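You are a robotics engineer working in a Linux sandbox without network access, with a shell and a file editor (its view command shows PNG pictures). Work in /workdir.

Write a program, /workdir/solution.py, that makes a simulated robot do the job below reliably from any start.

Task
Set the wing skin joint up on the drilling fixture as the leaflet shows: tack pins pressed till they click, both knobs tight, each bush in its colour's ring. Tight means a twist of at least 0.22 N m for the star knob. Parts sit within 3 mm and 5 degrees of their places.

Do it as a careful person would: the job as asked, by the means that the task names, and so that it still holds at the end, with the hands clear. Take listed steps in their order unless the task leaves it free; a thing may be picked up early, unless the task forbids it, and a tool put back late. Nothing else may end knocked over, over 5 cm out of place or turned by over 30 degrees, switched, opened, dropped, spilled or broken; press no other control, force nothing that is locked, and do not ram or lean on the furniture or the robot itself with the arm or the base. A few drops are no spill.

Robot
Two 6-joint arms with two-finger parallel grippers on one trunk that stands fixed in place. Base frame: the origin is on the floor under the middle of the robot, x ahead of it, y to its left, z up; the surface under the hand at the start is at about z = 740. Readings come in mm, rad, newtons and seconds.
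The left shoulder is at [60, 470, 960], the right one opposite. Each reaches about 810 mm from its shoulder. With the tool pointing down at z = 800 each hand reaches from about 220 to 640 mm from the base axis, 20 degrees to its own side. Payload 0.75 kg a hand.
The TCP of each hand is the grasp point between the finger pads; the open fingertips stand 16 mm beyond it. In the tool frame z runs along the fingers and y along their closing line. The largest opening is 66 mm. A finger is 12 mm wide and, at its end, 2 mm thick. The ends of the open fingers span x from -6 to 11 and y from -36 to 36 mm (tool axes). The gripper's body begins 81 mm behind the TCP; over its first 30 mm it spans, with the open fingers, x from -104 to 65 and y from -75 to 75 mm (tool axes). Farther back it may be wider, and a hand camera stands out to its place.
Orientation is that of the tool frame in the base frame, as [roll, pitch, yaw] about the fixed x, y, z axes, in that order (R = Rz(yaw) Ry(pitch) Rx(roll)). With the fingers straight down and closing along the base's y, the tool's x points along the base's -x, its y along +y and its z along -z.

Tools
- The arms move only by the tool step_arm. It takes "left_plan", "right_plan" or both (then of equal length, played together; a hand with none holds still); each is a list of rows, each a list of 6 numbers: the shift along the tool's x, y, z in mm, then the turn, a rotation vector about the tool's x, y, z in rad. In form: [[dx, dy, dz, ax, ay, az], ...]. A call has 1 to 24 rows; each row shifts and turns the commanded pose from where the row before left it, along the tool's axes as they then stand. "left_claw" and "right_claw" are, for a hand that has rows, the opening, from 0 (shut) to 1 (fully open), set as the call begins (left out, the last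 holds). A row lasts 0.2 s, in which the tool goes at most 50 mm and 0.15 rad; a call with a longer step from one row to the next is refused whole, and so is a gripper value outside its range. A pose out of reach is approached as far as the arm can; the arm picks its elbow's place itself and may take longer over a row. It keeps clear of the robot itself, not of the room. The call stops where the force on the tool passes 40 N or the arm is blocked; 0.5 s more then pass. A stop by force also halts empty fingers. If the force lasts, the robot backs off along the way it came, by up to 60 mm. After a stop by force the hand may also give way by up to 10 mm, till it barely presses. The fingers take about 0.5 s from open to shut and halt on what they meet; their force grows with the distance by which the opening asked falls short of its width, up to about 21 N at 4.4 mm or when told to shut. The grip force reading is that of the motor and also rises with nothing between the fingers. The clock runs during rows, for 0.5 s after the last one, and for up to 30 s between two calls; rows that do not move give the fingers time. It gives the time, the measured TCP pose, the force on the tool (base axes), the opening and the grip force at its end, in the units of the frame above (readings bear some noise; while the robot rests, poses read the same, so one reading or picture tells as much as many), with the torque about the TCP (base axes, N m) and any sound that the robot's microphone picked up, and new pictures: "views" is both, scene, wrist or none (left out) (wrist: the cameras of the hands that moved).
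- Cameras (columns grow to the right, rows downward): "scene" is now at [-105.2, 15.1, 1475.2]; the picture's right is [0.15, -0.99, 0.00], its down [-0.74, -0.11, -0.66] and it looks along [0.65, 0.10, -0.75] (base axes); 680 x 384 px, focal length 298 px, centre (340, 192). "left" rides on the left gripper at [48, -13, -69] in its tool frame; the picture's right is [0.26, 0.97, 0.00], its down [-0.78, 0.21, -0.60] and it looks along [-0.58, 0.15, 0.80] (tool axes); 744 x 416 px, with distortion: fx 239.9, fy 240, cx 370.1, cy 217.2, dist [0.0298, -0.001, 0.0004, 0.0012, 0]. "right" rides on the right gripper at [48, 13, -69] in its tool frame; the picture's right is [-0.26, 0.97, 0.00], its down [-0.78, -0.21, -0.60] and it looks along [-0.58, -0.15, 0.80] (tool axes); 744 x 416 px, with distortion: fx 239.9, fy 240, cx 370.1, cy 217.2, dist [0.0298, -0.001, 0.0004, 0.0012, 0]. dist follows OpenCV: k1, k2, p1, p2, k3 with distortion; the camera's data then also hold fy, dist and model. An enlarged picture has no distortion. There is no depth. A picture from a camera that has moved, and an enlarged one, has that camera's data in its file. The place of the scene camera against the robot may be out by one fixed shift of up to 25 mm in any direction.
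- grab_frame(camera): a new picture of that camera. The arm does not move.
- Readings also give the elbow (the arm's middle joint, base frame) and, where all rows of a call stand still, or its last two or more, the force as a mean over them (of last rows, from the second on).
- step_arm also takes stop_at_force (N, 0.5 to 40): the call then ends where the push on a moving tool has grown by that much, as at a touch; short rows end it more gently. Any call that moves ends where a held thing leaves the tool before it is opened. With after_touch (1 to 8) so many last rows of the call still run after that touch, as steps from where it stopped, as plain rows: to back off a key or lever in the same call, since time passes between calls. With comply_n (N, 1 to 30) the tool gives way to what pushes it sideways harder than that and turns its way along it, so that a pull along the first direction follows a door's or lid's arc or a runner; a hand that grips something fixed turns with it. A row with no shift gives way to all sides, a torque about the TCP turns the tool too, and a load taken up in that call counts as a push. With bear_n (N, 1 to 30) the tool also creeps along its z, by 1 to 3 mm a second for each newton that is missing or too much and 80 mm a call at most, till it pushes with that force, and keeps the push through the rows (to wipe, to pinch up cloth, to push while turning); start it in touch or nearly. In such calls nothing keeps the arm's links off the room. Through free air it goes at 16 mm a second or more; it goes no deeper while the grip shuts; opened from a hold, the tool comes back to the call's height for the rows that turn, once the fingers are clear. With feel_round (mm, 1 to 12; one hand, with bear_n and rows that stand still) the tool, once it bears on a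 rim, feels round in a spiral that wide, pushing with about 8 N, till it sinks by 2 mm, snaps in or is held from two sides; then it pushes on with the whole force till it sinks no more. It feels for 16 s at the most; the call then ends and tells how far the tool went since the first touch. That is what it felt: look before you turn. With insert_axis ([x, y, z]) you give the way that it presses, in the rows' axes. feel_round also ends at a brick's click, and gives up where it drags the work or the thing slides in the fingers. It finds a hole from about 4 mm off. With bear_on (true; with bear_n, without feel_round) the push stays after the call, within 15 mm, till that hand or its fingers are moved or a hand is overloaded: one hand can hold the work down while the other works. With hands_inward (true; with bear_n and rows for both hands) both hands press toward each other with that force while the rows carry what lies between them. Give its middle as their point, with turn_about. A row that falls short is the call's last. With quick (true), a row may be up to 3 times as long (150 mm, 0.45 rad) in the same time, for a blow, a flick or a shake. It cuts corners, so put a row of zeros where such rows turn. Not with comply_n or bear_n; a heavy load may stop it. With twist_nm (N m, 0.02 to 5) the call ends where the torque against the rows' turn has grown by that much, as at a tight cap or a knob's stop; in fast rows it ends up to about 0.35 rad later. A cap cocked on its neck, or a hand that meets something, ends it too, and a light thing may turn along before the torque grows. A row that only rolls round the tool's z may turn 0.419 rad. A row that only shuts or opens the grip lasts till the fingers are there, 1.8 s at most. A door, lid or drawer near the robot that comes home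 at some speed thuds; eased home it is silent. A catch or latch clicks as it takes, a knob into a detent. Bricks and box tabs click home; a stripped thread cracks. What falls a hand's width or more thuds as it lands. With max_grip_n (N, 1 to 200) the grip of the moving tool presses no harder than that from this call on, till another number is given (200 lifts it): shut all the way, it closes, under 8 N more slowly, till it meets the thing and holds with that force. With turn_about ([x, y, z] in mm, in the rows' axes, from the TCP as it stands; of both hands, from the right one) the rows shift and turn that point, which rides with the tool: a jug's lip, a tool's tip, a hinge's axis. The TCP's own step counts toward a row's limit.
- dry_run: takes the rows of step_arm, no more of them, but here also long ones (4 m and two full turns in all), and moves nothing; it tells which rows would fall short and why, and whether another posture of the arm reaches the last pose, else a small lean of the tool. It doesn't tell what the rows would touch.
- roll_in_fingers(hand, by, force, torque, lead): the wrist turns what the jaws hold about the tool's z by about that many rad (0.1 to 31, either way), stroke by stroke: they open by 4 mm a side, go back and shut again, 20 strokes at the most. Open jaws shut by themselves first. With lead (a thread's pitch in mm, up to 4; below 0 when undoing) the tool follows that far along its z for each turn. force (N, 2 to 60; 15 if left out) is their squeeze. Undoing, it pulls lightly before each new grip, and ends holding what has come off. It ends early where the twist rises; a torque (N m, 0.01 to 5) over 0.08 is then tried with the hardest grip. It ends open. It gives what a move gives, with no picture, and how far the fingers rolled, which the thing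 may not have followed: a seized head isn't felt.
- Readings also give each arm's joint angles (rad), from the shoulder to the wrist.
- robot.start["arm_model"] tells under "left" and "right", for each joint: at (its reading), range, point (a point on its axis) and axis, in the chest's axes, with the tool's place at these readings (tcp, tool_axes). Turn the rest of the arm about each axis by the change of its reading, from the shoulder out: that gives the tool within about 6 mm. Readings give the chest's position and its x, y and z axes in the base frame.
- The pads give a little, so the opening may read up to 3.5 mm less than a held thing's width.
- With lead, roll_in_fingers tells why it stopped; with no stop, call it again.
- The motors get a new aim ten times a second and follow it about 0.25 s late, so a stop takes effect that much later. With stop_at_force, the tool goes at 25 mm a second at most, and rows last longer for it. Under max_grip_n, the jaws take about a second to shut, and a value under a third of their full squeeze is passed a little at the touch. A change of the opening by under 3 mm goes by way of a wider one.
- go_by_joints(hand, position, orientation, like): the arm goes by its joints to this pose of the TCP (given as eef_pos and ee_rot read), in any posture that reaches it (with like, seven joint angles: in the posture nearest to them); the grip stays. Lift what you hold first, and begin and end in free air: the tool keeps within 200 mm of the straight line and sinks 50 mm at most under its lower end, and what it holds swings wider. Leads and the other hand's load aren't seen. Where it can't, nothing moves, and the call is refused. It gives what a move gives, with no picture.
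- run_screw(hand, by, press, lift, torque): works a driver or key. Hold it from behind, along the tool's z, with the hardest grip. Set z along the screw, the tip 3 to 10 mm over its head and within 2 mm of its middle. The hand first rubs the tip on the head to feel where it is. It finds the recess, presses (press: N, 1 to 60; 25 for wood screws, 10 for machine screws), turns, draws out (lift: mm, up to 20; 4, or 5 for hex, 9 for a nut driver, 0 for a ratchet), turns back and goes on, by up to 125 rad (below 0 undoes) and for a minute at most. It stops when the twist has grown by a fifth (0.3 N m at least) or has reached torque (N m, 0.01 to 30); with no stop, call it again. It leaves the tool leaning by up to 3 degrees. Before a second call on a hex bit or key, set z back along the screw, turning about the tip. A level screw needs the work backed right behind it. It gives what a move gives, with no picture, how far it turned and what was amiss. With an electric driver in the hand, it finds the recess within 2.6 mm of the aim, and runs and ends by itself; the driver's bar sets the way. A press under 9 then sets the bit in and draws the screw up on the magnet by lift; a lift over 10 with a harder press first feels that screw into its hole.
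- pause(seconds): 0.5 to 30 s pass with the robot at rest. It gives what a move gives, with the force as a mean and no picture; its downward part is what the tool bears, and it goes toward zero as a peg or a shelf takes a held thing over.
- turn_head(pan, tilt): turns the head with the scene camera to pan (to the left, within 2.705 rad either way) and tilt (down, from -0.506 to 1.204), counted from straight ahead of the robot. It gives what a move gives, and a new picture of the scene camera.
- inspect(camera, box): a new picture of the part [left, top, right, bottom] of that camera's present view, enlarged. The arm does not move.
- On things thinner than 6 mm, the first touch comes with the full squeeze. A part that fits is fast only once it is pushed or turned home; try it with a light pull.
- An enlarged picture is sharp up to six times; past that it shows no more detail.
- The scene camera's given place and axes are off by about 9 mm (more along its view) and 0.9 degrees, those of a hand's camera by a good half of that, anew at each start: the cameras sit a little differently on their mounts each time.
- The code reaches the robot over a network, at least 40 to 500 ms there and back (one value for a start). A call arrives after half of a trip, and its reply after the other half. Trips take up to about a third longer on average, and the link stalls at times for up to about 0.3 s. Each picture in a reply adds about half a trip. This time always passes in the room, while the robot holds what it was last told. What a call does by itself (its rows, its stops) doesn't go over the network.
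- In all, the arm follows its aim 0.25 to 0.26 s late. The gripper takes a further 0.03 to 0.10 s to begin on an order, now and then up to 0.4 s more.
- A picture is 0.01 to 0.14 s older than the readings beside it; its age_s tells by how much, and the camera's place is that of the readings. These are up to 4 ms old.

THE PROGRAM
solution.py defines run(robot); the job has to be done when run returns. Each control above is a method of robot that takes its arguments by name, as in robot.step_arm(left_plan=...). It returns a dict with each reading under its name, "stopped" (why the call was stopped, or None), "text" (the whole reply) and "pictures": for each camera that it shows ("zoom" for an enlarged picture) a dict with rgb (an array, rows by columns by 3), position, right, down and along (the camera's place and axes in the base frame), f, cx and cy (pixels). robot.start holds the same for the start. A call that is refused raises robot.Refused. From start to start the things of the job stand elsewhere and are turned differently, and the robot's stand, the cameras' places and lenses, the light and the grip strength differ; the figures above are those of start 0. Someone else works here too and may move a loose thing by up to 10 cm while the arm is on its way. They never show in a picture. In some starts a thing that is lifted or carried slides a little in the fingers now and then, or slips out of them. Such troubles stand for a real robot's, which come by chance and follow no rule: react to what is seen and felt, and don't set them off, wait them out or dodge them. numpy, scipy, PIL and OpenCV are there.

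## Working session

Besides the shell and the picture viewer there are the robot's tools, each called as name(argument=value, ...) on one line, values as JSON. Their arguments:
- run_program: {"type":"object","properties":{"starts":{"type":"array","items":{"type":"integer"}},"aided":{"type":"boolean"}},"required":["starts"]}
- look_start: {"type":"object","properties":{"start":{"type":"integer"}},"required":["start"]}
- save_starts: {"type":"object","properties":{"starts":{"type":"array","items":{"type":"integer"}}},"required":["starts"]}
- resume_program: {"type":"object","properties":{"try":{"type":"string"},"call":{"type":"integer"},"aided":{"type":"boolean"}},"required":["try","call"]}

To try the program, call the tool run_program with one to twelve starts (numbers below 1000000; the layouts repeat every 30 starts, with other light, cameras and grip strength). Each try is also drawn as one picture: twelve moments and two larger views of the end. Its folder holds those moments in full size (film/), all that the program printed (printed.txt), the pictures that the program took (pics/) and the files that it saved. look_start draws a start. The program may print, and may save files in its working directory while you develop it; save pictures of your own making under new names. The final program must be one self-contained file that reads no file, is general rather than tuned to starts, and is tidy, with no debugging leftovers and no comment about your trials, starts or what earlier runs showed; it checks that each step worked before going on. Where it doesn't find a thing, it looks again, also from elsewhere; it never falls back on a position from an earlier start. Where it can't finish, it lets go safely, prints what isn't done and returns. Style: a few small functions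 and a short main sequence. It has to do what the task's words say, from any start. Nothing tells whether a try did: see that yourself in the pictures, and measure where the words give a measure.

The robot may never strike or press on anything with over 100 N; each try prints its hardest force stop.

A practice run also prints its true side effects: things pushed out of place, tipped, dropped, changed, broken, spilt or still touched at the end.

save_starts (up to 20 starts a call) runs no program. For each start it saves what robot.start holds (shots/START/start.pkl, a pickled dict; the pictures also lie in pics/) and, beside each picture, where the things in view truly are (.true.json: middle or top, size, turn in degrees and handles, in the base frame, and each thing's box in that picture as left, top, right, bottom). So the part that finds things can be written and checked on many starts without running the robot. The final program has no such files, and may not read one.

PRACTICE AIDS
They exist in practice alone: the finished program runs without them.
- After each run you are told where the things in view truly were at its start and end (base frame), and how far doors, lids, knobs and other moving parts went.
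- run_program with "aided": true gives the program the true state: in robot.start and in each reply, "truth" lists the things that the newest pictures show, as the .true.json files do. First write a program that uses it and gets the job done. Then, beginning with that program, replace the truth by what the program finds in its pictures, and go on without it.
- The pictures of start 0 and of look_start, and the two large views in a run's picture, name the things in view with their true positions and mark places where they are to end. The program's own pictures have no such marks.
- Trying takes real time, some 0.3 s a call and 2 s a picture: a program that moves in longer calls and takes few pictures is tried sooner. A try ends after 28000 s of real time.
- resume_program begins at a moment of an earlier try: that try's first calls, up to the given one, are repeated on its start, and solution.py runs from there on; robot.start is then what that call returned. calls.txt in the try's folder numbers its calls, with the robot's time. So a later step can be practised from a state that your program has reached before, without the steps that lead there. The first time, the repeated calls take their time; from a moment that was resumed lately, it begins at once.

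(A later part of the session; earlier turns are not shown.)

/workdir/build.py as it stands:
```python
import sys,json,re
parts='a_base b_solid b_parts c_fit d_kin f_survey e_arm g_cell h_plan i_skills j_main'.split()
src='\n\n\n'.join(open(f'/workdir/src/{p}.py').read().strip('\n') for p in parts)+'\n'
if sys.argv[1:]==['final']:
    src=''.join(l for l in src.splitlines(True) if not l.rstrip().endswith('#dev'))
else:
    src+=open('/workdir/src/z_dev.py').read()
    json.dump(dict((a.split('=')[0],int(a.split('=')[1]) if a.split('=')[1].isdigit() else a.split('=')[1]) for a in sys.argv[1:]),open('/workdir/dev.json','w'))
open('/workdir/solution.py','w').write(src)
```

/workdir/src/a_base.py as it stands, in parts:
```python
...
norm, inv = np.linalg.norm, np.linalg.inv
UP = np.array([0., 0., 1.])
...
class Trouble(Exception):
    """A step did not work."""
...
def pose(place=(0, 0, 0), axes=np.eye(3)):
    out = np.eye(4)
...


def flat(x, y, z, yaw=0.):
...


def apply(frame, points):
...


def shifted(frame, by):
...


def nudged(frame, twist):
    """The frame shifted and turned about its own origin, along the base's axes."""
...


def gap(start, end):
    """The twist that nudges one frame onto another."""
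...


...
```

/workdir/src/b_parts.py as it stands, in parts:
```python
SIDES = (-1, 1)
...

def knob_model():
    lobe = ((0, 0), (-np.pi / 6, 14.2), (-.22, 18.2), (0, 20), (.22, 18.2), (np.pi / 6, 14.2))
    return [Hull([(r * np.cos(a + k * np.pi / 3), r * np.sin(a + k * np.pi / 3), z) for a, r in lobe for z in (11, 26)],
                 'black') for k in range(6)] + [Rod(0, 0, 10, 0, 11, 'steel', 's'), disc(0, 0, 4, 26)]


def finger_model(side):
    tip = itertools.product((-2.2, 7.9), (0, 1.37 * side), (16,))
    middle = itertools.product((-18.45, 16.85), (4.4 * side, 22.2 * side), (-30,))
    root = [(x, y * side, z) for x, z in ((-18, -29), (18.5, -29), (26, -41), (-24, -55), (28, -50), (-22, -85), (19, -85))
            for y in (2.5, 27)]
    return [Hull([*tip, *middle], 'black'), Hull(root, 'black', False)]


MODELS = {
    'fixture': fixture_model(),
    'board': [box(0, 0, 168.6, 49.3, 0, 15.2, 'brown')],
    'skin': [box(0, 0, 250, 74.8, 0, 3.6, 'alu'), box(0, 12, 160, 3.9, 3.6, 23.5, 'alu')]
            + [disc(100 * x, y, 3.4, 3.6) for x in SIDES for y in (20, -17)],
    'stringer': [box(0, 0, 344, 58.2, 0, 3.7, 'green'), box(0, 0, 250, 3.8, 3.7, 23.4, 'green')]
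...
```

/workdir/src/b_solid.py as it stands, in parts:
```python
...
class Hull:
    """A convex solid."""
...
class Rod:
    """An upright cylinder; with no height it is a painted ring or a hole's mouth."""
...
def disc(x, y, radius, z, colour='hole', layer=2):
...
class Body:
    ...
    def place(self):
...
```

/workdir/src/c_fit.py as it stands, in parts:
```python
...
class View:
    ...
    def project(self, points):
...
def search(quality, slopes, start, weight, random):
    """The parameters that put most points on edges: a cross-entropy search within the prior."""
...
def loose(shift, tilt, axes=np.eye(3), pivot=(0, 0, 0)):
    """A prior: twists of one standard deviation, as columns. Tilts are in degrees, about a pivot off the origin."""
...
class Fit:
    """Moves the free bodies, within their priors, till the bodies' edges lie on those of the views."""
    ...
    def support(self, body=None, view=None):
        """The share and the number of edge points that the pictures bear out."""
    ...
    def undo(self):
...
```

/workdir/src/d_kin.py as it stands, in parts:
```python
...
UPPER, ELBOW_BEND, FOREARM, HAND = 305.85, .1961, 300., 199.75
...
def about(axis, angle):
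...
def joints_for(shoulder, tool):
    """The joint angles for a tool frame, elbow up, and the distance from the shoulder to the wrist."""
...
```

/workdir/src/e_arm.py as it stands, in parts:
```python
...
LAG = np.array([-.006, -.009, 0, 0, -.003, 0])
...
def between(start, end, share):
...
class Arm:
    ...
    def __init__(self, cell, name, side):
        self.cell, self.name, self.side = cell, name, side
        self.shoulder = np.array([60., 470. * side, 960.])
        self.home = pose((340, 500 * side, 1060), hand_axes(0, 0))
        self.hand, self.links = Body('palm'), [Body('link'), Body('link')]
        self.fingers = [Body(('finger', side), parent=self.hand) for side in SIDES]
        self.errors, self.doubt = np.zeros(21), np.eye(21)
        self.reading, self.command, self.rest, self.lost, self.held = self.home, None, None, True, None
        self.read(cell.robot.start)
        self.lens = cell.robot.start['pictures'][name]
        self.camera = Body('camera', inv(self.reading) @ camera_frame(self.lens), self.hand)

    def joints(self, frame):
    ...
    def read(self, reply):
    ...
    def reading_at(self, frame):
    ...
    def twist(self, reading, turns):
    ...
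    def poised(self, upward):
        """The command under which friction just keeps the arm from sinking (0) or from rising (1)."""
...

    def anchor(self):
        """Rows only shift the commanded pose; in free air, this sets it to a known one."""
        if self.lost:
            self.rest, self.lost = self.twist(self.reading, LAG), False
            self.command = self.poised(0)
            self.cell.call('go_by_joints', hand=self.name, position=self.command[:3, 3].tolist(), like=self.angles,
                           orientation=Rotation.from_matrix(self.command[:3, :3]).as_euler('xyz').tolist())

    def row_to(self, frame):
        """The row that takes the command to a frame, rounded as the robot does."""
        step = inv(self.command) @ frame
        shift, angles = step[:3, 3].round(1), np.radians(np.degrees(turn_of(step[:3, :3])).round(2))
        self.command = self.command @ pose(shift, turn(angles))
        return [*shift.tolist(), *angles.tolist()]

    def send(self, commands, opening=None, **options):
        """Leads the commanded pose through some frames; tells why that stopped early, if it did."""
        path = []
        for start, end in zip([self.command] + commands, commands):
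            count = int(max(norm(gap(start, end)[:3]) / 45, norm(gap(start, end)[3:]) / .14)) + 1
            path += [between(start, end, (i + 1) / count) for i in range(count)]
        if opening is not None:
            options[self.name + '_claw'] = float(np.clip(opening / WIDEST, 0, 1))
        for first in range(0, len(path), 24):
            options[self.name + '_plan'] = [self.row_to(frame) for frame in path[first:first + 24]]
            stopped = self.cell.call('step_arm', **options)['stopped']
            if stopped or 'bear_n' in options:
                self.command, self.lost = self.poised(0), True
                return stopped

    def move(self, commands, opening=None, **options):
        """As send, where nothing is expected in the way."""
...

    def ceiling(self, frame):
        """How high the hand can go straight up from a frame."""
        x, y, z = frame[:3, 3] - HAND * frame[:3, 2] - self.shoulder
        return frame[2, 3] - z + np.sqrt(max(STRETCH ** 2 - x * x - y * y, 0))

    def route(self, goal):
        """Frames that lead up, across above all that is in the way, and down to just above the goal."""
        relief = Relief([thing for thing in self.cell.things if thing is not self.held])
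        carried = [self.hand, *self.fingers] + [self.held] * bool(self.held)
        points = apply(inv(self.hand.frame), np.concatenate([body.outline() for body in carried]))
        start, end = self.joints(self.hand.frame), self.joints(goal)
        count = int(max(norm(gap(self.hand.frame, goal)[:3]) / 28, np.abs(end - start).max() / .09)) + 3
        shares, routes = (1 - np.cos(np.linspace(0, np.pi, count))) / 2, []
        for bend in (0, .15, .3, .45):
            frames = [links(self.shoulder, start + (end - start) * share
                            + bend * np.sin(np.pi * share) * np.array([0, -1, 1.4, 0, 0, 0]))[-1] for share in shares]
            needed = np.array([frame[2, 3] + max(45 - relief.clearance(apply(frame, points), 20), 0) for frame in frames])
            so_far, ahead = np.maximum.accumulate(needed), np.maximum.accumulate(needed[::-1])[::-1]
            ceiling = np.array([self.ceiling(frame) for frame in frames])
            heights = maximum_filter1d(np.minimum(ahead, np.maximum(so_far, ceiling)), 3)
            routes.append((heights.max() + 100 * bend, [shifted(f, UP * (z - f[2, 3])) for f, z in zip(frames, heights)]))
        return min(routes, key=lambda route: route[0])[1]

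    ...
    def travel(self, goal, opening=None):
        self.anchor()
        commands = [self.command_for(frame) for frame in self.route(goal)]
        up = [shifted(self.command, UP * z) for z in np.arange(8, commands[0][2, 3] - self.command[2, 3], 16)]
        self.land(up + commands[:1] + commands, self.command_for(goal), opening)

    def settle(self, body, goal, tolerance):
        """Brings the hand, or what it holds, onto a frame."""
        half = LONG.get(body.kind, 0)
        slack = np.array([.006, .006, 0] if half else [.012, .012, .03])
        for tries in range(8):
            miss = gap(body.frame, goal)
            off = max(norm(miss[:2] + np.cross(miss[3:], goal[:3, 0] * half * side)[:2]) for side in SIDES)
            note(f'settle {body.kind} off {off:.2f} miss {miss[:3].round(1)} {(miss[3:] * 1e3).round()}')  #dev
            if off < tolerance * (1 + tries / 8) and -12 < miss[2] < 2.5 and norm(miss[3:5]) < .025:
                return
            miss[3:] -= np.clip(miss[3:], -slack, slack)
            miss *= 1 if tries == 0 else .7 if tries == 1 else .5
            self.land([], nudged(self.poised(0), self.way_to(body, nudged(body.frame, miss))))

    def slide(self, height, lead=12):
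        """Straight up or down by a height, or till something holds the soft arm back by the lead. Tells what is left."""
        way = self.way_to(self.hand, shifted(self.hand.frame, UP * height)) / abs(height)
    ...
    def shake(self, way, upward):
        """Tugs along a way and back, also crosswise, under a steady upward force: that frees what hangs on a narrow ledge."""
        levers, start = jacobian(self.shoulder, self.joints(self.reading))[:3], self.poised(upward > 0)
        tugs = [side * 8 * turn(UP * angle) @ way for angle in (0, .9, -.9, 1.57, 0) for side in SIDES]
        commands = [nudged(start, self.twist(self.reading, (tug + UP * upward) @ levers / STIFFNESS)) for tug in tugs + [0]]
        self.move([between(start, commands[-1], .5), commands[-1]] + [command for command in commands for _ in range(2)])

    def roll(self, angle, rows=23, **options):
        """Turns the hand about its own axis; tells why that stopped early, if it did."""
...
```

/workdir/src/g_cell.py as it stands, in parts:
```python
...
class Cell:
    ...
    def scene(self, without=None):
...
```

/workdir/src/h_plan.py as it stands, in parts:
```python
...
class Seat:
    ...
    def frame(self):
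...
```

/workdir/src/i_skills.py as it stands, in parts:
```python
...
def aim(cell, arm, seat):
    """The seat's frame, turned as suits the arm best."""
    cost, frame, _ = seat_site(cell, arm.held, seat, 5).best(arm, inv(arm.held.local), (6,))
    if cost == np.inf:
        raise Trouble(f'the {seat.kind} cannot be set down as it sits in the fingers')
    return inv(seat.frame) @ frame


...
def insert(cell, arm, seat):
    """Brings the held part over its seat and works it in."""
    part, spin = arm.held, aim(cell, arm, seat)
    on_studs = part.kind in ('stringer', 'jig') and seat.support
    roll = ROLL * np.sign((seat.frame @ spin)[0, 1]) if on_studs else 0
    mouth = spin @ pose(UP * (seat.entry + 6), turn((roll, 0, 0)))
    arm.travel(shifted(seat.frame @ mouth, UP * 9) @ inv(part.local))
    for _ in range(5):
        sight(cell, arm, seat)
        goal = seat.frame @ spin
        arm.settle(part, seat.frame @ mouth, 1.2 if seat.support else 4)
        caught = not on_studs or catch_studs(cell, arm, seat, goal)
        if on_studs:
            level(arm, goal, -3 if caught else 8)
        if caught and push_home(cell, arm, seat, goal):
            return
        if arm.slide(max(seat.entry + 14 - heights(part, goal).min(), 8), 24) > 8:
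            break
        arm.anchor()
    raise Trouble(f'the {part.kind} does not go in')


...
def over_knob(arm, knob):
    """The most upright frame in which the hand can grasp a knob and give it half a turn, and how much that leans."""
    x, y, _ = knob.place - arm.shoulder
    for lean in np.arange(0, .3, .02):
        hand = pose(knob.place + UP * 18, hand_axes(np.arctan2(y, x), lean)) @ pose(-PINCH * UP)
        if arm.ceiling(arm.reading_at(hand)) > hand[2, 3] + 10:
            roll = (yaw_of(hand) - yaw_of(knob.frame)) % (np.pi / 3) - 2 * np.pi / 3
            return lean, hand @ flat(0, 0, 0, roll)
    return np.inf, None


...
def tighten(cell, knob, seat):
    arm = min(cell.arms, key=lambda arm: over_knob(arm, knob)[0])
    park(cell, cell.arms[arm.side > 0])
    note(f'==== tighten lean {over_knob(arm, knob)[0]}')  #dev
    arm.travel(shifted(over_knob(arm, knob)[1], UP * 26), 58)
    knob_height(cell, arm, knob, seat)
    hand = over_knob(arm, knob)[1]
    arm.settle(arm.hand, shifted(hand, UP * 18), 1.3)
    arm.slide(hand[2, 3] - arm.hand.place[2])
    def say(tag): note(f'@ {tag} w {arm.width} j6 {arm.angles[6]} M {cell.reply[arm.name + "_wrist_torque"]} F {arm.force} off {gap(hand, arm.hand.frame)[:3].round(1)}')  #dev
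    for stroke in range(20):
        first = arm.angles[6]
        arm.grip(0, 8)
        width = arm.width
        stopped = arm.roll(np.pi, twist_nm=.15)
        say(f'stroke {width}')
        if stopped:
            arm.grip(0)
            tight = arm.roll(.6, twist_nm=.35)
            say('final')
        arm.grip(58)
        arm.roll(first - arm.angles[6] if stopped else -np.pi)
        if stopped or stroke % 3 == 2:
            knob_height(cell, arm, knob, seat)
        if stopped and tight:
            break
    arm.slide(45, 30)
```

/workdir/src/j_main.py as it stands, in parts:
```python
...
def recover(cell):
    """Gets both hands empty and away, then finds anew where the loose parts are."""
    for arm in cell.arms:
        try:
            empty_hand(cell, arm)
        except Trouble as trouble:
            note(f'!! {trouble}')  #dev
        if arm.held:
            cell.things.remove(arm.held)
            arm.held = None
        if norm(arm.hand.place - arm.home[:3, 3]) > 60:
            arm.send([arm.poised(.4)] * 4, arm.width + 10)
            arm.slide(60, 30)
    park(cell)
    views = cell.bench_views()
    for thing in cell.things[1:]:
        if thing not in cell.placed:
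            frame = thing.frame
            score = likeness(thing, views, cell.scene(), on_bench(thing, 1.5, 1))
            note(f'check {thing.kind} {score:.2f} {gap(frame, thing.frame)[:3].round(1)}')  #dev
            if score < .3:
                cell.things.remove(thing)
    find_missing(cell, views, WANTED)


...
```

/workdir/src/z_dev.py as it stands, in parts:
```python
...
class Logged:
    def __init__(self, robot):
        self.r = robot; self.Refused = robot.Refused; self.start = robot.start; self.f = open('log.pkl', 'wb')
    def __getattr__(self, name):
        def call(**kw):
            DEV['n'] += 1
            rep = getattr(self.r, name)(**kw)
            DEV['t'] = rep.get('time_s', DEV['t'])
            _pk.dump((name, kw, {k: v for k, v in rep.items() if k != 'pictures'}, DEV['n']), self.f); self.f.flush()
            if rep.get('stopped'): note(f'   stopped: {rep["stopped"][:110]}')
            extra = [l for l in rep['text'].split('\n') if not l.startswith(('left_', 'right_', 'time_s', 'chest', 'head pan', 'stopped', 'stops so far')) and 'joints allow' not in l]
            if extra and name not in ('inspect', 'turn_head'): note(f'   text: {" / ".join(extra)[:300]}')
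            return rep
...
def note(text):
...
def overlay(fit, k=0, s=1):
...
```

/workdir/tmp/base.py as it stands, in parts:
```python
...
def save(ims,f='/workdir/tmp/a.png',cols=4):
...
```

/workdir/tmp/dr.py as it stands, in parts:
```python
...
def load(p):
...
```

View /workdir/tmp/a.jpg

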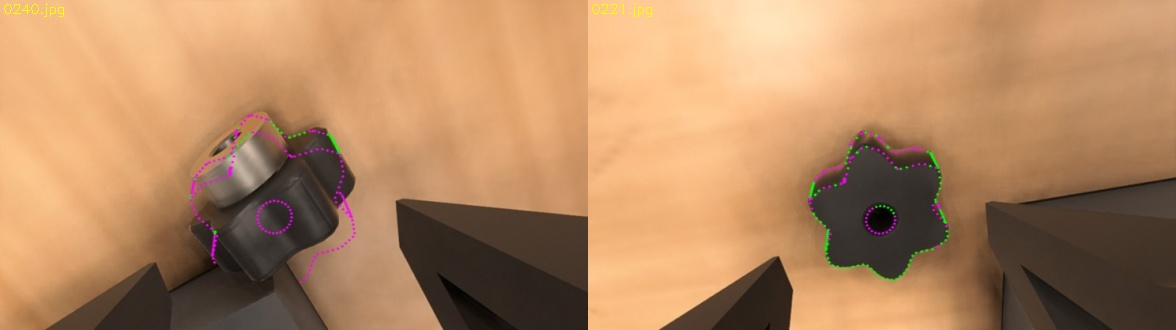

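```bash
cd /workdir && cat > tmp/x2.py <<'E'
exec(open('/workdir/tmp/base.py').read())
import re
def log(run):
    f=open(f'runs/{run}/log.pkl','rb'); L={}
    try:
        while 1:
            e=pickle.load(f); L[e[3]]=e
    except EOFError: return L
for run in ('026_start5','026_start3'):
  L=log(run); out=[]
  for n,e in L.items():
    for name,sd in (('left',1),('right',-1)):
        m=re.search(name+r' hand out of reach.*?\(row \d+: (.*?);',e[2]['text'])
        if m and ('stretched' in m[1] or 'joint 2 at' in m[1]):
            r=e[2]; T=pose(r[name+'_eef_pos'],Rotation.from_euler('xyz',r[name+'_ee_rot']).as_matrix()); q,s=joints_for(np.array([60,470*sd,960.]),T)
            out.append((m[1][:12],round(s),round(q[1],2),round(q[2],2)))
  print(sorted([o for o in out if o[0][0]=='t'],key=lambda o:-o[1])[:12]); print([o for o in out if o[0][0]=='j'][:8])
print(pickle.load(open('shots/3/start.pkl','rb'))['arm_model']['left'])
E
OMP_NUM_THREADS=1 python tmp/x2.py | cut -c1-1200; cat tmp/dim2.py
```

```text
[('the arm is s', 606, np.float64(0.91), np.float64(0.25)), ('the arm is s', 606, np.float64(0.9), np.float64(0.26)), ('the arm is s', 606, np.float64(0.94), np.float64(0.2)), ('the arm is s', 606, np.float64(0.92), np.float64(0.24)), ('the arm is s', 606, np.float64(0.91), np.float64(0.26)), ('the arm is s', 606, np.float64(0.92), np.float64(0.25)), ('the arm is s', 606, np.float64(0.95), np.float64(0.2)), ('the arm is s', 606, np.float64(0.94), np.float64(0.24)), ('the arm is s', 606, np.float64(0.89), np.float64(0.26)), ('the arm is s', 606, np.float64(0.9), np.float64(0.24)), ('the arm is s', 606, np.float64(0.91), np.float64(0.22)), ('the arm is s', 606, np.float64(0.9), np.float64(0.24))]
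[('joint 2 at i', 604, np.float64(1.22), np.float64(0.37)), ('joint 2 at i', 604, np.float64(1.22), np.float64(0.36)), ('joint 2 at i', 606, np.float64(1.17), np.float64(0.22)), ('joint 2 at i', 606, np.float64(1.22), np.float64(0.26)), ('joint 2 at i', 606, np.float64(1.23), np.float64(0.25)), ('joint 2 at i', 605, np.float64(1.21), np.float64(0.3)), ('joint 2 at i', 606, np.float64(1.23), np.float64(0.26))]
[('the arm is s', 606, np.float64(1.03), np.float64(0.26)), ('the arm is s', 606, np.float64(1.04), np.float64(0.25)), ('the arm is s', 606, np.float64(1.03), np.float64(0.26)), ('the arm is s', 606, np.float64(1.04), np.float64(0.26)), ('the arm is s', 606, np.float64(1.09), np.float64(0.25)), ('the arm is s', 606, np.float64(1.16), np.float64(0.26)), ('the arm is s', 606, np.float64(1.22), np.float64(0.2)), ('the arm is s', 606, np.float64(1.21), np.float64(0.2)), ('the arm is s', 606, np.float64(1.18), np.float64(0.2)), ('the arm is s', 606, np.float64(1.16), np.float64(0.23)), ('the arm is s', 605, np.float64(0.88), np.float64(0.28)), ('the arm is s', 605, np.float64(0.93), np.float64(0.27))]
[('joint 2 at i', 606, np.float64(1.2), np.float64(0.25))]
{'at': [1.08001, 0.45675, 0.00017, 0.991, 0.0014, 1.71775, 1.07722], 'range': [[-3.05433, 3.05433], [-1.81514, 1.22173], [0.0, 0.0], [0.03491, 3.10669], [-3.05433, 3.05433], [-1.8326, 2.19911], [-3.05433, 3.05433]], 'point': [[60.0, 470.0, -48.1], [60.0, 470.0, 0.0], [60.0, 470.0, 0.0], [147.5, 306.2, 243.0], [241.1, 131.1, 267.5], [287.9, 43.6, 279.8], [286.6, 45.7, 175.1]], 'axis': [[0.0, 0.0, -1.0], [0.882, 0.4713, 0.0], [0.0, 0.0, 0.0], [0.882, 0.4713, 0.0], [-0.4677, 0.8753, -0.1227], [0.8821, 0.4711, -0.0014], [0.0125, -0.0205, 0.9997]], 'slides': [False, False, False, False, False, False, False], 'tcp': [285.5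, 47.7, 80.1], 'tool_axes': [[-0.9999, 0.0021, 0.0117], [0.0023, 0.9998, 0.0204], [-0.0117, 0.0205, -0.9997]]}
exec(open('/workdir/tmp/base.py').read())
def eq(a,b): return np.abs(np.abs(a)-b)<.06
def P(ax,val,cond=lambda p:True):
    def f(p):
        d=np.zeros_like(p); d[:,ax]=eq(p[:,ax],val)*cond(p)*(np.sign(p[:,ax]) if ax<2 else 1); return d
    return f
def Q(ax,val,cond=lambda p:True):
    def f(p):
        d=np.zeros_like(p); d[:,ax]=(np.abs(p[:,ax]-val)<.06)*cond(p); return d
    return f
def RAD(cs,r):
    def f(p):
        d=np.zeros_like(p)
        for c in cs:
            o=p[:,:2]-c; m=eq(norm(o,axis=1),r); d[m,:2]=unit(o[m])
        return d
    return f
def snap_placed(cell):
    F=cell.things[0]
    for b in cell.placed:
        if b.kind in('skin','board'):
            l=inv(F.frame)@b.frame; b.frame=F.frame@flat(0,38*np.sign(l[1,3])*(b.kind=='skin'),28 if b.kind=='skin' else 12,np.round(yaw_of(l)/np.pi)*np.pi)
def refine(files,params,extra=True):
    n=len(params)+2*extra; H=np.eye(n)*.25; g=np.zeros(n)
    for f in files:
        cell,views,bodies,free=pickle.load(open(f,'rb')); snap_placed(cell)
        fit=Fit(views,bodies,cell.scene(),free)
        edges,slopes,weight=fit.linearise(6)
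        q,off=peaks(np.concatenate([e.strength(7) for e in edges])); t=q*np.exp(-.5*(off/2.2)**2); k=t.argmax(1); r=np.arange(len(k)); w=t[r,k]*weight; y=off[r,k]
        cols=[]
        for e in edges:
            m=np.zeros((len(e.points),len(params),3))
            for b in set(e.owner):
                i=e.owner==b; p=apply(inv(b.frame),e.points[i])
                for j,(kind,name,fn) in enumerate(params):
                    if kind==b.kind: m[i,j]=fn(p)@b.frame[:3,:3].T
            c=(e.view.flow(e.points,m)*e.normal[:,None]).sum(2)
            if extra:
                z=((e.pixels-e.view.centre)*e.normal).sum(1)*.01; head=e.view.camera is cell.eye
                c=np.c_[c,z*(not head),z*head]
            cols.append(c)
        C=np.concatenate(cols); A=inv(slopes.T*w@slopes+np.eye(slopes.shape[1])); B=C.T*w@slopes
        H+=C.T*w@C-B@A@B.T; g+=C.T*w@y-B@A@(slopes.T*w@y-fit.x)
    x=np.linalg.solve(H,g); sd=np.sqrt(np.diag(inv(H)))
    print('; '.join(f'{k} {nm} {v:+.2f}±{s:.2f}' for (k,nm,_),v,s in zip(params+[('f','hand%',0),('f','head%',0)],x,sd)))
```

```bash
cd /workdir && cat > tmp/x1.py <<'E'
exec(open('/workdir/tmp/base.py').read())
import json
print([t for t in json.load(open(glob.glob('shots/2/pics/*.true.json')[0])) if 'knob' in str(t)][:1] if glob.glob('shots/2/pics/*.true.json') else '')
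ims=[]
for run,n in (('026_start2',240),('026_start2',221),('025_start1',555),('025_start1',576)):
    fs=sorted(glob.glob(f'runs/{run}/dbg/*.pkl')); f=min(fs,key=lambda f:abs(int(f[-8:-4])-n))
    cell,views,bodies,free=pickle.load(open(f,'rb')); k=bodies[0]
    for v in views: 
        c=np.rint(v.project(k.place+UP*14)).astype(int); h=int(32*v.f/norm(k.place-v.camera.place))
        im=np.pad(v.rgb,((200,200),(200,200),(0,0)))[c[1]-h+200:c[1]+h+200,c[0]-h+200:c[0]+h+200]
        im=(255*(cv2.resize(im,(400,400),interpolation=cv2.INTER_CUBIC)/255.)**.6).astype(np.uint8); ims.append(im)
save(ims,cols=3)
E
OMP_NUM_THREADS=1 python tmp/x1.py | cut -c1-400
```

```text
[]
```

View /workdir/tmp/a.png

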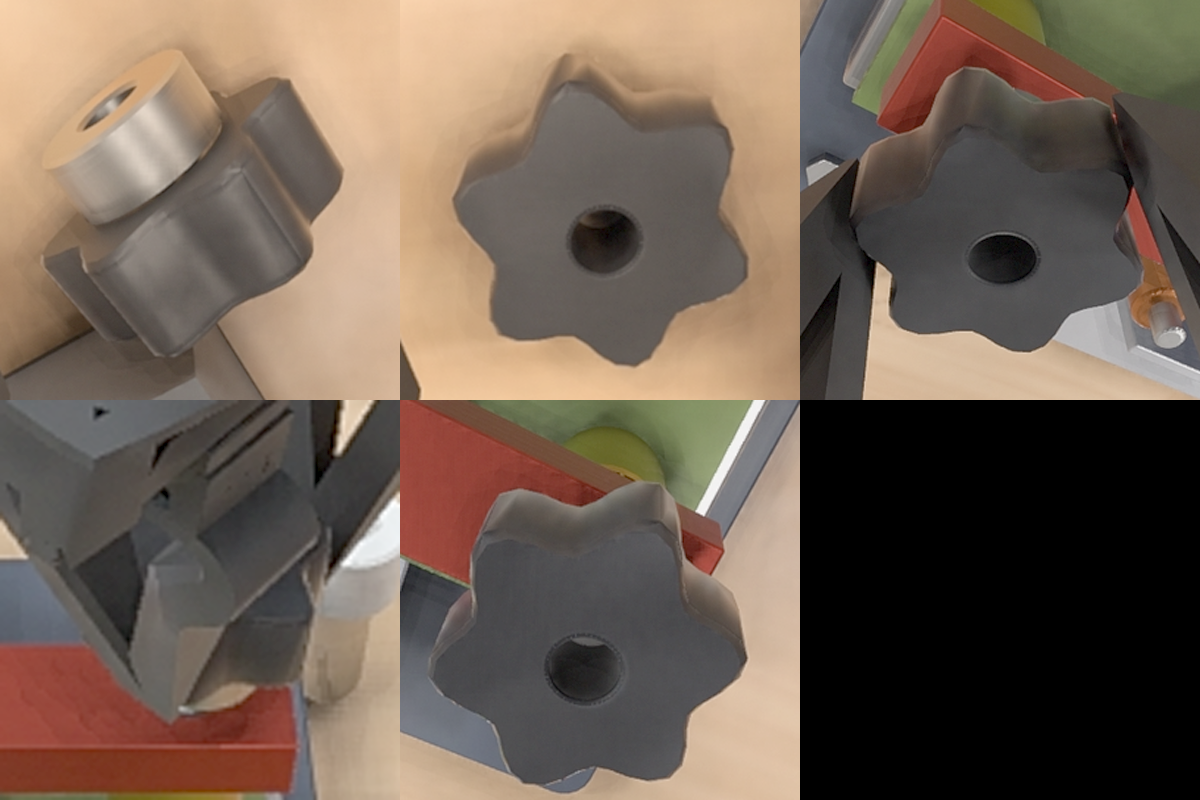

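```bash
cd /workdir && cat > tmp/x1.py <<'E'
exec(open('/workdir/tmp/base.py').read())
from scipy.optimize import minimize
def model(p):
    lo,hi,rt,rs,a,rv,rh,hub=p
    lobe = ((0, 0), (-np.pi / 6, rv), (-a, rs), (-.07,rt), (.07, rt), (a, rs), (np.pi / 6, rv))
    return [Hull([(r * np.cos(a + k * np.pi / 3), r * np.sin(a + k * np.pi / 3), z) for a, r in lobe for z in (lo, hi)],'black') for k in range(6)] + [Rod(0, 0, hub, 0, lo, 'steel', 'sb'), disc(0, 0, rh, hi),Rod(0,0,3.4,-.03,0,'hole','b')]
p=np.array([12,25.6,19.8,17.6,.26,14.6,4.5,10.])
MODELS['knob']=model(p)
data=[]
for run,n in (('026_start2',240),('026_start2',221),('025_start1',555),('025_start1',576),('025_start1',539),('025_start1',580),('025_start1',596)):
    fs=sorted(glob.glob(f'runs/{run}/dbg/*.pkl')); f=min(fs,key=lambda f:abs(int(f[-8:-4])-n))
    cell,views,bodies,free=pickle.load(open(f,'rb')); k=bodies[0]; views=views[:1]
    if n==240:
        best=(0,)
        c=k.place.copy()
        for yaw in np.arange(12)*np.pi/6:
            k.frame=flat(*c[:2],740+17.8,yaw)@pose(axes=about('y',np.pi/2)@about('z',np.pi/6))@pose((0,0,-16))
            fit=Fit(views,[k],cell.scene(),{k:loose((5,5,1),(3,3,10),pivot=k.frame[:3,2]*16)}); s=fit.support()[0]
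            if s>best[0]: best=(s,k.frame,yaw)
        k.frame=best[1]; print(best[0],best[2])
    fit=Fit(views,[k],cell.scene(),{k:loose((1.5,1.5,.5),(1,1,5))}); print(f,fit.support())
    data.append((cell,views,k))
def score(p):
    MODELS['knob']=model(p); t=0
    for cell,views,k in data:
        fit=Fit(views,[k],cell.scene(),{k:loose((.5,.5,.3),(.7,.7,2))},0); t+=fit.support()[0]-.3*np.minimum(np.abs(fit.miss),2.5).mean(); fit.undo()
    return t/len(data)
step=np.array([.6,.4,.3,.4,.04,.4,.2,.4]); b=score(p); print(b)
for it in range(3):
    for j in range(8):
        for s in (1,-1):
            q=p.copy(); q[j]+=s*step[j]; v=score(q)
            if v>b: b,p=v,q; break
    print(round(b,3),p.round(2))
MODELS['knob']=model(p); ims=[]
for cell,views,k in data[:4]:
    fit=Fit(views,[k],cell.scene(),{k:loose((.5,.5,.3),(.7,.7,2))},0); v=views[0]; print(fit.support(),k.place[2],k.frame[2,2])
    c=np.rint(v.project(apply(k.frame,UP*14))).astype(int); h=int(30*v.f/norm(k.place-v.camera.place))
    ims.append(cv2.resize(np.pad(overlay(fit),((200,200),(200,200),(0,0)))[c[1]-h+200:c[1]+h+200,c[0]-h+200:c[0]+h+200],(300,300)))
save(ims)
E
OMP_NUM_THREADS=1 python tmp/x1.py | cut -c1-200
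```

```text
0.47079037800687284 1.5707963267948966
runs/026_start2/dbg/0240.pkl (np.float64(0.4742268041237113), 138)
runs/026_start2/dbg/0221.pkl (np.float64(0.6581632653061225), 129)
runs/025_start1/dbg/0556.pkl (np.float64(0.5318181818181819), 117)
runs/025_start1/dbg/0576.pkl (np.float64(0.17676767676767677), 35)
runs/025_start1/dbg/0541.pkl (np.float64(0.7251184834123223), 153)
runs/025_start1/dbg/0583.pkl (np.float64(0.6878048780487804), 141)
runs/025_start1/dbg/0593.pkl (np.float64(0.696969696969697), 161)
0.1802078593410628
0.244 [11.4  26.   19.8  17.2   0.26 14.6   4.5  10.  ]
0.269 [10.8  26.   19.8  17.2   0.26 14.6   4.5  10.4 ]
0.275 [10.8  26.   19.8  17.2   0.26 14.6   4.5  10.8 ]
(np.float64(0.5226480836236934), 150) 758.0994532944022 -0.05019669047540673
(np.float64(0.7473684210526316), 142) 738.6301880399286 0.9994294850106712
(np.float64(0.7219730941704036), 161) 818.6728326885168 0.9995716281149494
(np.float64(0.16037735849056603), 34) 812.0898027102529 0.9999646824263014
```

View /workdir/tmp/a.png

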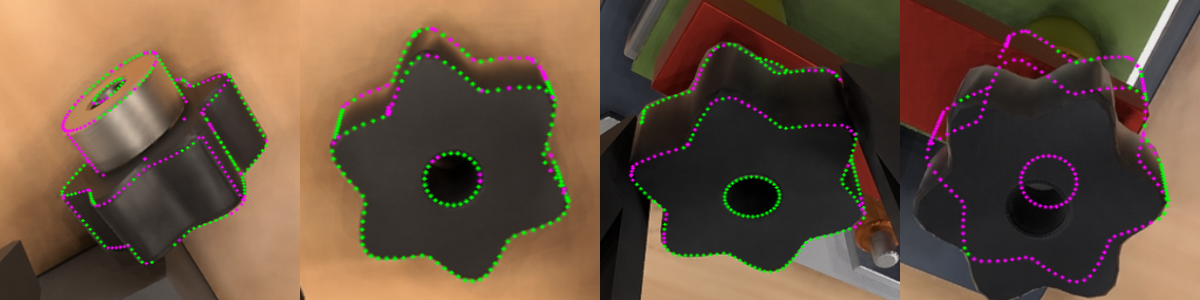

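```bash
cd /workdir && cat > tmp/ed.py <<'E'
def sub(f,a,b,n=1):
    s=open('/workdir/src/'+f).read(); assert s.count(a)>=1,(f,a); open('/workdir/src/'+f,'w').write(s.replace(a,b) if n==0 else s.replace(a,b,n))
def span(f,a,b,new):
    s=open('/workdir/src/'+f).read(); i=s.index(a); j=s.index(b,i+1) if b else len(s); open('/workdir/src/'+f,'w').write(s[:i]+new+s[j:])
E
python - <<'E'
exec(open('/workdir/tmp/ed.py').read())
span('b_parts.py','def knob_model','def finger_model','''def knob_model():
    lobe = [(0, 0)] + [(side * a, r) for a, r in ((.07, 19.8), (.26, 17.2), (np.pi / 6, 14.6)) for side in SIDES]
    return [Hull([(r * np.cos(a + k * np.pi / 3), r * np.sin(a + k * np.pi / 3), z) for a, r in lobe for z in (11.4, 26)],
                 'black') for k in range(6)] + [Rod(0, 0, 10.8, 0, 11.4, 'steel', 'sb'), disc(0, 0, 4.5, 26)]


''')
sub('i_skills.py',"    return inv(seat.frame) @ frame\n","    return pose(axes=(inv(seat.frame) @ frame)[:3, :3])\n")
sub('i_skills.py',"first = arm.angles[6]","first = arm.joints(arm.reading)[5]")
sub('i_skills.py',"arm.roll(first - arm.angles[6] if stopped else -np.pi)","arm.roll(first - arm.joints(arm.reading)[5] if stopped else -np.pi)")
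sub('i_skills.py',"j6 {arm.angles[6]}","j6 {arm.joints(arm.reading)[5]:.2f}")
sub('i_skills.py',"arm.ceiling(arm.reading_at(hand)) > hand[2, 3] + 10","arm.headroom(hand, 597) > 15")
span('e_arm.py','    def anchor(self)','    def row_to','''    def anchor(self):
        """Rows only shift the commanded pose; this sets it to a known one, under which the arm stays where it is."""
        self.rest = self.twist(self.reading, LAG)
        self.command = self.within_reach(self.poised(.2))
        self.cell.call('go_by_joints', hand=self.name, position=self.command[:3, 3].tolist(), like=self.angles,
                       orientation=Rotation.from_matrix(self.command[:3, :3]).as_euler('xyz').tolist())

    def wrist(self, frame):
        return frame[:3, 3] - HAND * frame[:3, 2] - self.shoulder

    def within_reach(self, command):
        return shifted(command, self.wrist(command) * min(603 / norm(self.wrist(command)) - 1, 0))

    def headroom(self, frame, stretch):
        """How far the hand can go straight up from a frame till the arm is stretched so far."""
        x, y, z = self.wrist(self.reading_at(frame))
        return np.sqrt(max(stretch ** 2 - x * x - y * y, 0)) - z

''')
span('e_arm.py','    def ceiling(self','    def route','')
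sub('e_arm.py',"np.array([self.ceiling(frame) for frame in frames])","np.array([frame[2, 3] + self.headroom(frame, 580) for frame in frames])")
sub('e_arm.py',"""            options[self.name + '_plan'] = [self.row_to(frame) for frame in path[first:first + 24]]
            stopped = self.cell.call('step_arm', **options)['stopped']
            if stopped or 'bear_n' in options:
                self.command, self.lost = self.poised(0), True
                return stopped
""","""            options[self.name + '_plan'] = [self.row_to(self.within_reach(frame)) for frame in path[first:first + 24]]
            reply = self.cell.call('step_arm', **options)
            if reply['stopped'] or 'bear_n' in options or 'out of reach' in reply['text']:
                self.anchor()
            if reply['stopped']:
                return reply['stopped']
""")
sub('e_arm.py',"        self.anchor()\n        commands = [self.command_for","        commands = [self.command_for")
sub('e_arm.py',"self.reading, self.command, self.rest, self.lost, self.held = self.home, None, None, True, None","self.reading, self.command, self.rest, self.held = self.home, None, None, None")
sub('e_arm.py',"""nudged(body.frame, miss))))
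""","""nudged(body.frame, miss))))
        if norm(gap(body.frame, goal)[:2]) > 3 * tolerance + 1:
            raise Trouble(f'the {self.name} hand does not get to its place')
""")
sub('i_skills.py',"            break\n        arm.anchor()\n","            break\n")
sub('j_main.py',"""    for arm in cell.arms:
        arm.travel(arm.home)""","""    for arm in cell.arms:
        arm.anchor()
        arm.travel(arm.home)""")
sub('e_arm.py',"for tug in tugs + [0]]\n        self.move([between(start, commands[-1], .5), commands[-1]] + [command for command in commands for _ in range(2)])","for tug in [0] + tugs + [0]]\n        self.move([command for command in commands for _ in range(2)])")
sub('z_dev.py',"            extra = [l","            if name == 'go_by_joints': note(f'   anchor {np.round(np.subtract(rep[kw[\"hand\"] + \"_eef_pos\"], self.last[kw[\"hand\"] + \"_eef_pos\"]), 1)} F {self.last[kw[\"hand\"] + \"_ft_force\"]} -> {rep[kw[\"hand\"] + \"_ft_force\"]}')\n            if 'left_eef_pos' in rep: self.last = rep\n            extra = [l")
sub('z_dev.py',"self.start = robot.start;","self.start = self.last = robot.start;")
E
python build.py only=stringer,spacer,jig,knob; grep -n "lost" src/[a-j]_*.py
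```

```text
(no output)
```

run_program(starts=[3,4,1,0])

```text
start 3: the program ran to its end; ended at 1115 s after 398 calls; force stops 0; side effects: none; picture: runs/027_start3/film.png
truly, at the start (base frame, mm): backing board middle [316.0, 325.0, 748.0], turned -87.0 degrees; skin panel middle [525.0, 303.0, 752.0], turned 154.0 degrees; skin panel middle [595.0, 546.0, 752.0], turned 1.0 degrees; primed splice stringer middle [312.0, 43.0, 752.0], turned -85.0 degrees; drill jig bar middle [466.0, -216.0, 746.0], turned 0.0 degrees; blue slip bush middle [575.0, -476.0, 761.0], turned -38.0 degrees; blue slip bush middle [369.0, -277.0, 761.0], turned -102.0 degrees; yellow slip bush middle [685.0, -168.0, 761.0], turned -92.0 degrees; yellow slip bush middle [708.0, -374.0, 761.0], turned 111.0 degrees; white slip bush middle [284.0, -359.0, 761.0], turned 116.0 degrees; white slip bush middle [590.0, -156.0, 761.0], turned 28.0 degrees; brass spacer middle [403.0, -69.0, 752.0], turned -118.0 degrees; brass spacer middle [282.0, -277.0, 752.0], turned 67.0 degrees; copper tack pin middle [423.0, -320.0, 784.0], turned -90.0 degrees; copper tack pin middle [423.0, -370.0, 784.0], turned -90.0 degrees; copper tack pin middle [469.0, -320.0, 784.0], turned -90.0 degrees
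truly, at the end (base frame, mm): backing board middle [316.0, 325.0, 748.0], turned -87.0 degrees; skin panel middle [525.0, 303.0, 752.0], turned 154.0 degrees; skin panel middle [595.0, 546.0, 752.0], turned 1.0 degrees; primed splice stringer middle [500.0, 39.0, 784.0], turned -90.0 degrees; drill jig bar middle [500.0, 39.0, 806.0], turned 90.0 degrees; blue slip bush middle [575.0, -476.0, 761.0], turned -38.0 degrees; blue slip bush middle [369.0, -277.0, 761.0], turned -102.0 degrees; yellow slip bush middle [685.0, -168.0, 761.0], turned -92.0 degrees; yellow slip bush middle [708.0, -374.0, 761.0], turned 111.0 degrees; white slip bush middle [284.0, -359.0, 761.0], turned 116.0 degrees; white slip bush middle [590.0, -156.0, 761.0], turned 28.0 degrees; brass spacer middle [500.0, 194.0, 788.0], turned 164.0 degrees; brass spacer middle [501.0, -115.0, 788.0], turned 19.0 degrees; copper tack pin middle [423.0, -320.0, 784.0], turned -90.0 degrees; copper tack pin middle [423.0, -370.0, 784.0], turned -90.0 degrees; copper tack pin middle [469.0, -320.0, 784.0], turned -90.0 degrees

start 4: the program ran to its end; ended at 1274 s after 423 calls; force stops 0; side effects: none; picture: runs/027_start4/film.png
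truly, at the start (base frame, mm): backing board middle [352.0, 341.0, 748.0], turned -96.0 degrees; skin panel middle [581.0, 358.0, 752.0], turned 169.0 degrees; skin panel middle [483.0, 539.0, 752.0], turned -180.0 degrees; primed splice stringer middle [349.0, 30.0, 752.0], turned -102.0 degrees; drill jig bar middle [471.0, -199.0, 746.0], turned 1.0 degrees; blue slip bush middle [340.0, -285.0, 761.0], turned 124.0 degrees; blue slip bush middle [623.0, -25.0, 761.0], turned 1.0 degrees; yellow slip bush middle [297.0, -348.0, 761.0], turned -165.0 degrees; yellow slip bush middle [739.0, -287.0, 761.0], turned -172.0 degrees; white slip bush middle [386.0, -298.0, 761.0], turned 125.0 degrees; white slip bush middle [537.0, -475.0, 761.0], turned -58.0 degrees; brass spacer middle [393.0, -437.0, 752.0], turned -72.0 degrees; brass spacer middle [380.0, -358.0, 752.0], turned 36.0 degrees; copper tack pin middle [449.0, -323.0, 784.0], turned -90.0 degrees; copper tack pin middle [448.0, -373.0, 784.0], turned -90.0 degrees; copper tack pin middle [495.0, -324.0, 784.0], turned -90.0 degrees
truly, at the end (base frame, mm): backing board middle [352.0, 341.0, 748.0], turned -96.0 degrees; skin panel middle [581.0, 358.0, 752.0], turned 169.0 degrees; skin panel middle [483.0, 539.0, 752.0], turned -180.0 degrees; primed splice stringer middle [500.0, 39.0, 784.0], turned -90.0 degrees; drill jig bar middle [500.0, 39.0, 806.0], turned 90.0 degrees; blue slip bush middle [340.0, -285.0, 761.0], turned 124.0 degrees; blue slip bush middle [623.0, -25.0, 761.0], turned 1.0 degrees; yellow slip bush middle [297.0, -348.0, 761.0], turned -165.0 degrees; yellow slip bush middle [739.0, -287.0, 761.0], turned -172.0 degrees; white slip bush middle [386.0, -298.0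, 761.0], turned 125.0 degrees; white slip bush middle [537.0, -475.0, 761.0], turned -58.0 degrees; brass spacer middle [500.0, 195.0, 788.0], turned 33.0 degrees; brass spacer middle [501.0, -115.0, 788.0], turned 110.0 degrees; copper tack pin middle [449.0, -323.0, 784.0], turned -90.0 degrees; copper tack pin middle [448.0, -373.0, 784.0], turned -90.0 degrees; copper tack pin middle [495.0, -324.0, 784.0], turned -90.0 degrees

start 1: the program ran to its end; ended at 1223 s after 437 calls; force stops 0; side effects: none; picture: runs/027_start1/film.png
truly, at the start (base frame, mm): backing board middle [328.0, 390.0, 748.0], turned -86.0 degrees; skin panel middle [564.0, 279.0, 752.0], turned 4.0 degrees; skin panel middle [508.0, 394.0, 752.0], turned -2.0 degrees; primed splice stringer middle [337.0, 45.0, 752.0], turned -79.0 degrees; drill jig bar middle [453.0, -220.0, 746.0], turned -1.0 degrees; blue slip bush middle [635.0, -478.0, 761.0], turned 38.0 degrees; blue slip bush middle [448.0, -430.0, 761.0], turned 12.0 degrees; yellow slip bush middle [659.0, -132.0, 761.0], turned 162.0 degrees; yellow slip bush middle [693.0, -401.0, 761.0], turned 135.0 degrees; white slip bush middle [340.0, -324.0, 761.0], turned -33.0 degrees; white slip bush middle [565.0, -151.0, 761.0], turned -128.0 degrees; brass spacer middle [298.0, -372.0, 752.0], turned 50.0 degrees; brass spacer middle [296.0, -459.0, 752.0], turned -121.0 degrees; copper tack pin middle [423.0, -320.0, 784.0], turned -90.0 degrees; copper tack pin middle [423.0, -370.0, 784.0], turned -90.0 degrees; copper tack pin middle [469.0, -320.0, 784.0], turned -90.0 degrees
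truly, at the end (base frame, mm): backing board middle [328.0, 390.0, 748.0], turned -86.0 degrees; skin panel middle [564.0, 279.0, 752.0], turned 4.0 degrees; skin panel middle [508.0, 394.0, 752.0], turned -2.0 degrees; primed splice stringer middle [500.0, 39.0, 784.0], turned -90.0 degrees; drill jig bar middle [500.0, 39.0, 806.0], turned 90.0 degrees; blue slip bush middle [635.0, -478.0, 761.0], turned 38.0 degrees; blue slip bush middle [448.0, -430.0, 761.0], turned 12.0 degrees; yellow slip bush middle [659.0, -132.0, 761.0], turned 162.0 degrees; yellow slip bush middle [693.0, -401.0, 761.0], turned 135.0 degrees; white slip bush middle [340.0, -324.0, 761.0], turned -33.0 degrees; white slip bush middle [565.0, -151.0, 761.0], turned -128.0 degrees; brass spacer middle [500.0, -115.0, 788.0], turned 109.0 degrees; brass spacer middle [500.0, 195.0, 788.0], turned -46.0 degrees; copper tack pin middle [423.0, -320.0, 784.0], turned -90.0 degrees; copper tack pin middle [423.0, -370.0, 784.0], turned -90.0 degrees; copper tack pin middle [469.0, -320.0, 784.0], turned -90.0 degrees

start 0: the program ran to its end; ended at 1208 s after 412 calls; force stops 0; side effects: none; picture: runs/027_start0/film.png
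truly, at the start (base frame, mm): backing board middle [307.0, 333.0, 748.0], turned -81.0 degrees; skin panel middle [512.0, 294.0, 752.0], turned 0.0 degrees; skin panel middle [584.0, 542.0, 752.0], turned 3.0 degrees; primed splice stringer middle [338.0, 18.0, 752.0], turned -88.0 degrees; drill jig bar middle [464.0, -216.0, 746.0], turned -174.0 degrees; blue slip bush middle [403.0, -48.0, 761.0], turned -28.0 degrees; blue slip bush middle [518.0, -480.0, 761.0], turned 5.0 degrees; yellow slip bush middle [703.0, -184.0, 761.0], turned -92.0 degrees; yellow slip bush middle [336.0, -385.0, 761.0], turned -83.0 degrees; white slip bush middle [608.0, -83.0, 761.0], turned 160.0 degrees; white slip bush middle [752.0, -257.0, 761.0], turned -62.0 degrees; brass spacer middle [443.0, -489.0, 752.0], turned 56.0 degrees; brass spacer middle [741.0, -426.0, 752.0], turned 158.0 degrees; copper tack pin middle [419.0, -310.0, 784.0], turned -88.0 degrees; copper tack pin middle [420.0, -360.0, 784.0], turned -88.0 degrees; copper tack pin middle [465.0, -309.0, 784.0], turned -88.0 degrees
truly, at the end (base frame, mm): backing board middle [307.0, 333.0, 748.0], turned -81.0 degrees; skin panel middle [512.0, 294.0, 752.0], turned 0.0 degrees; skin panel middle [584.0, 542.0, 752.0], turned 3.0 degrees; primed splice stringer middle [500.0, 39.0, 784.0], turned -90.0 degrees; drill jig bar middle [500.0, 39.0, 806.0], turned -90.0 degrees; blue slip bush middle [403.0, -48.0, 761.0], turned -28.0 degrees; blue slip bush middle [518.0, -480.0, 761.0], turned 5.0 degrees; yellow slip bush middle [703.0, -184.0, 761.0], turned -92.0 degrees; yellow slip bush middle [336.0, -385.0, 761.0], turned -83.0 degrees; white slip bush middle [608.0, -83.0, 761.0], turned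 160.0 degrees; white slip bush middle [752.0, -257.0, 761.0], turned -62.0 degrees; brass spacer middle [500.0, -115.0, 788.0], turned 115.0 degrees; brass spacer middle [500.0, 195.0, 788.0], turned -167.0 degrees; copper tack pin middle [419.0, -310.0, 784.0], turned -88.0 degrees; copper tack pin middle [420.0, -360.0, 784.0], turned -88.0 degrees; copper tack pin middle [465.0, -309.0, 784.0], turned -88.0 degrees
```

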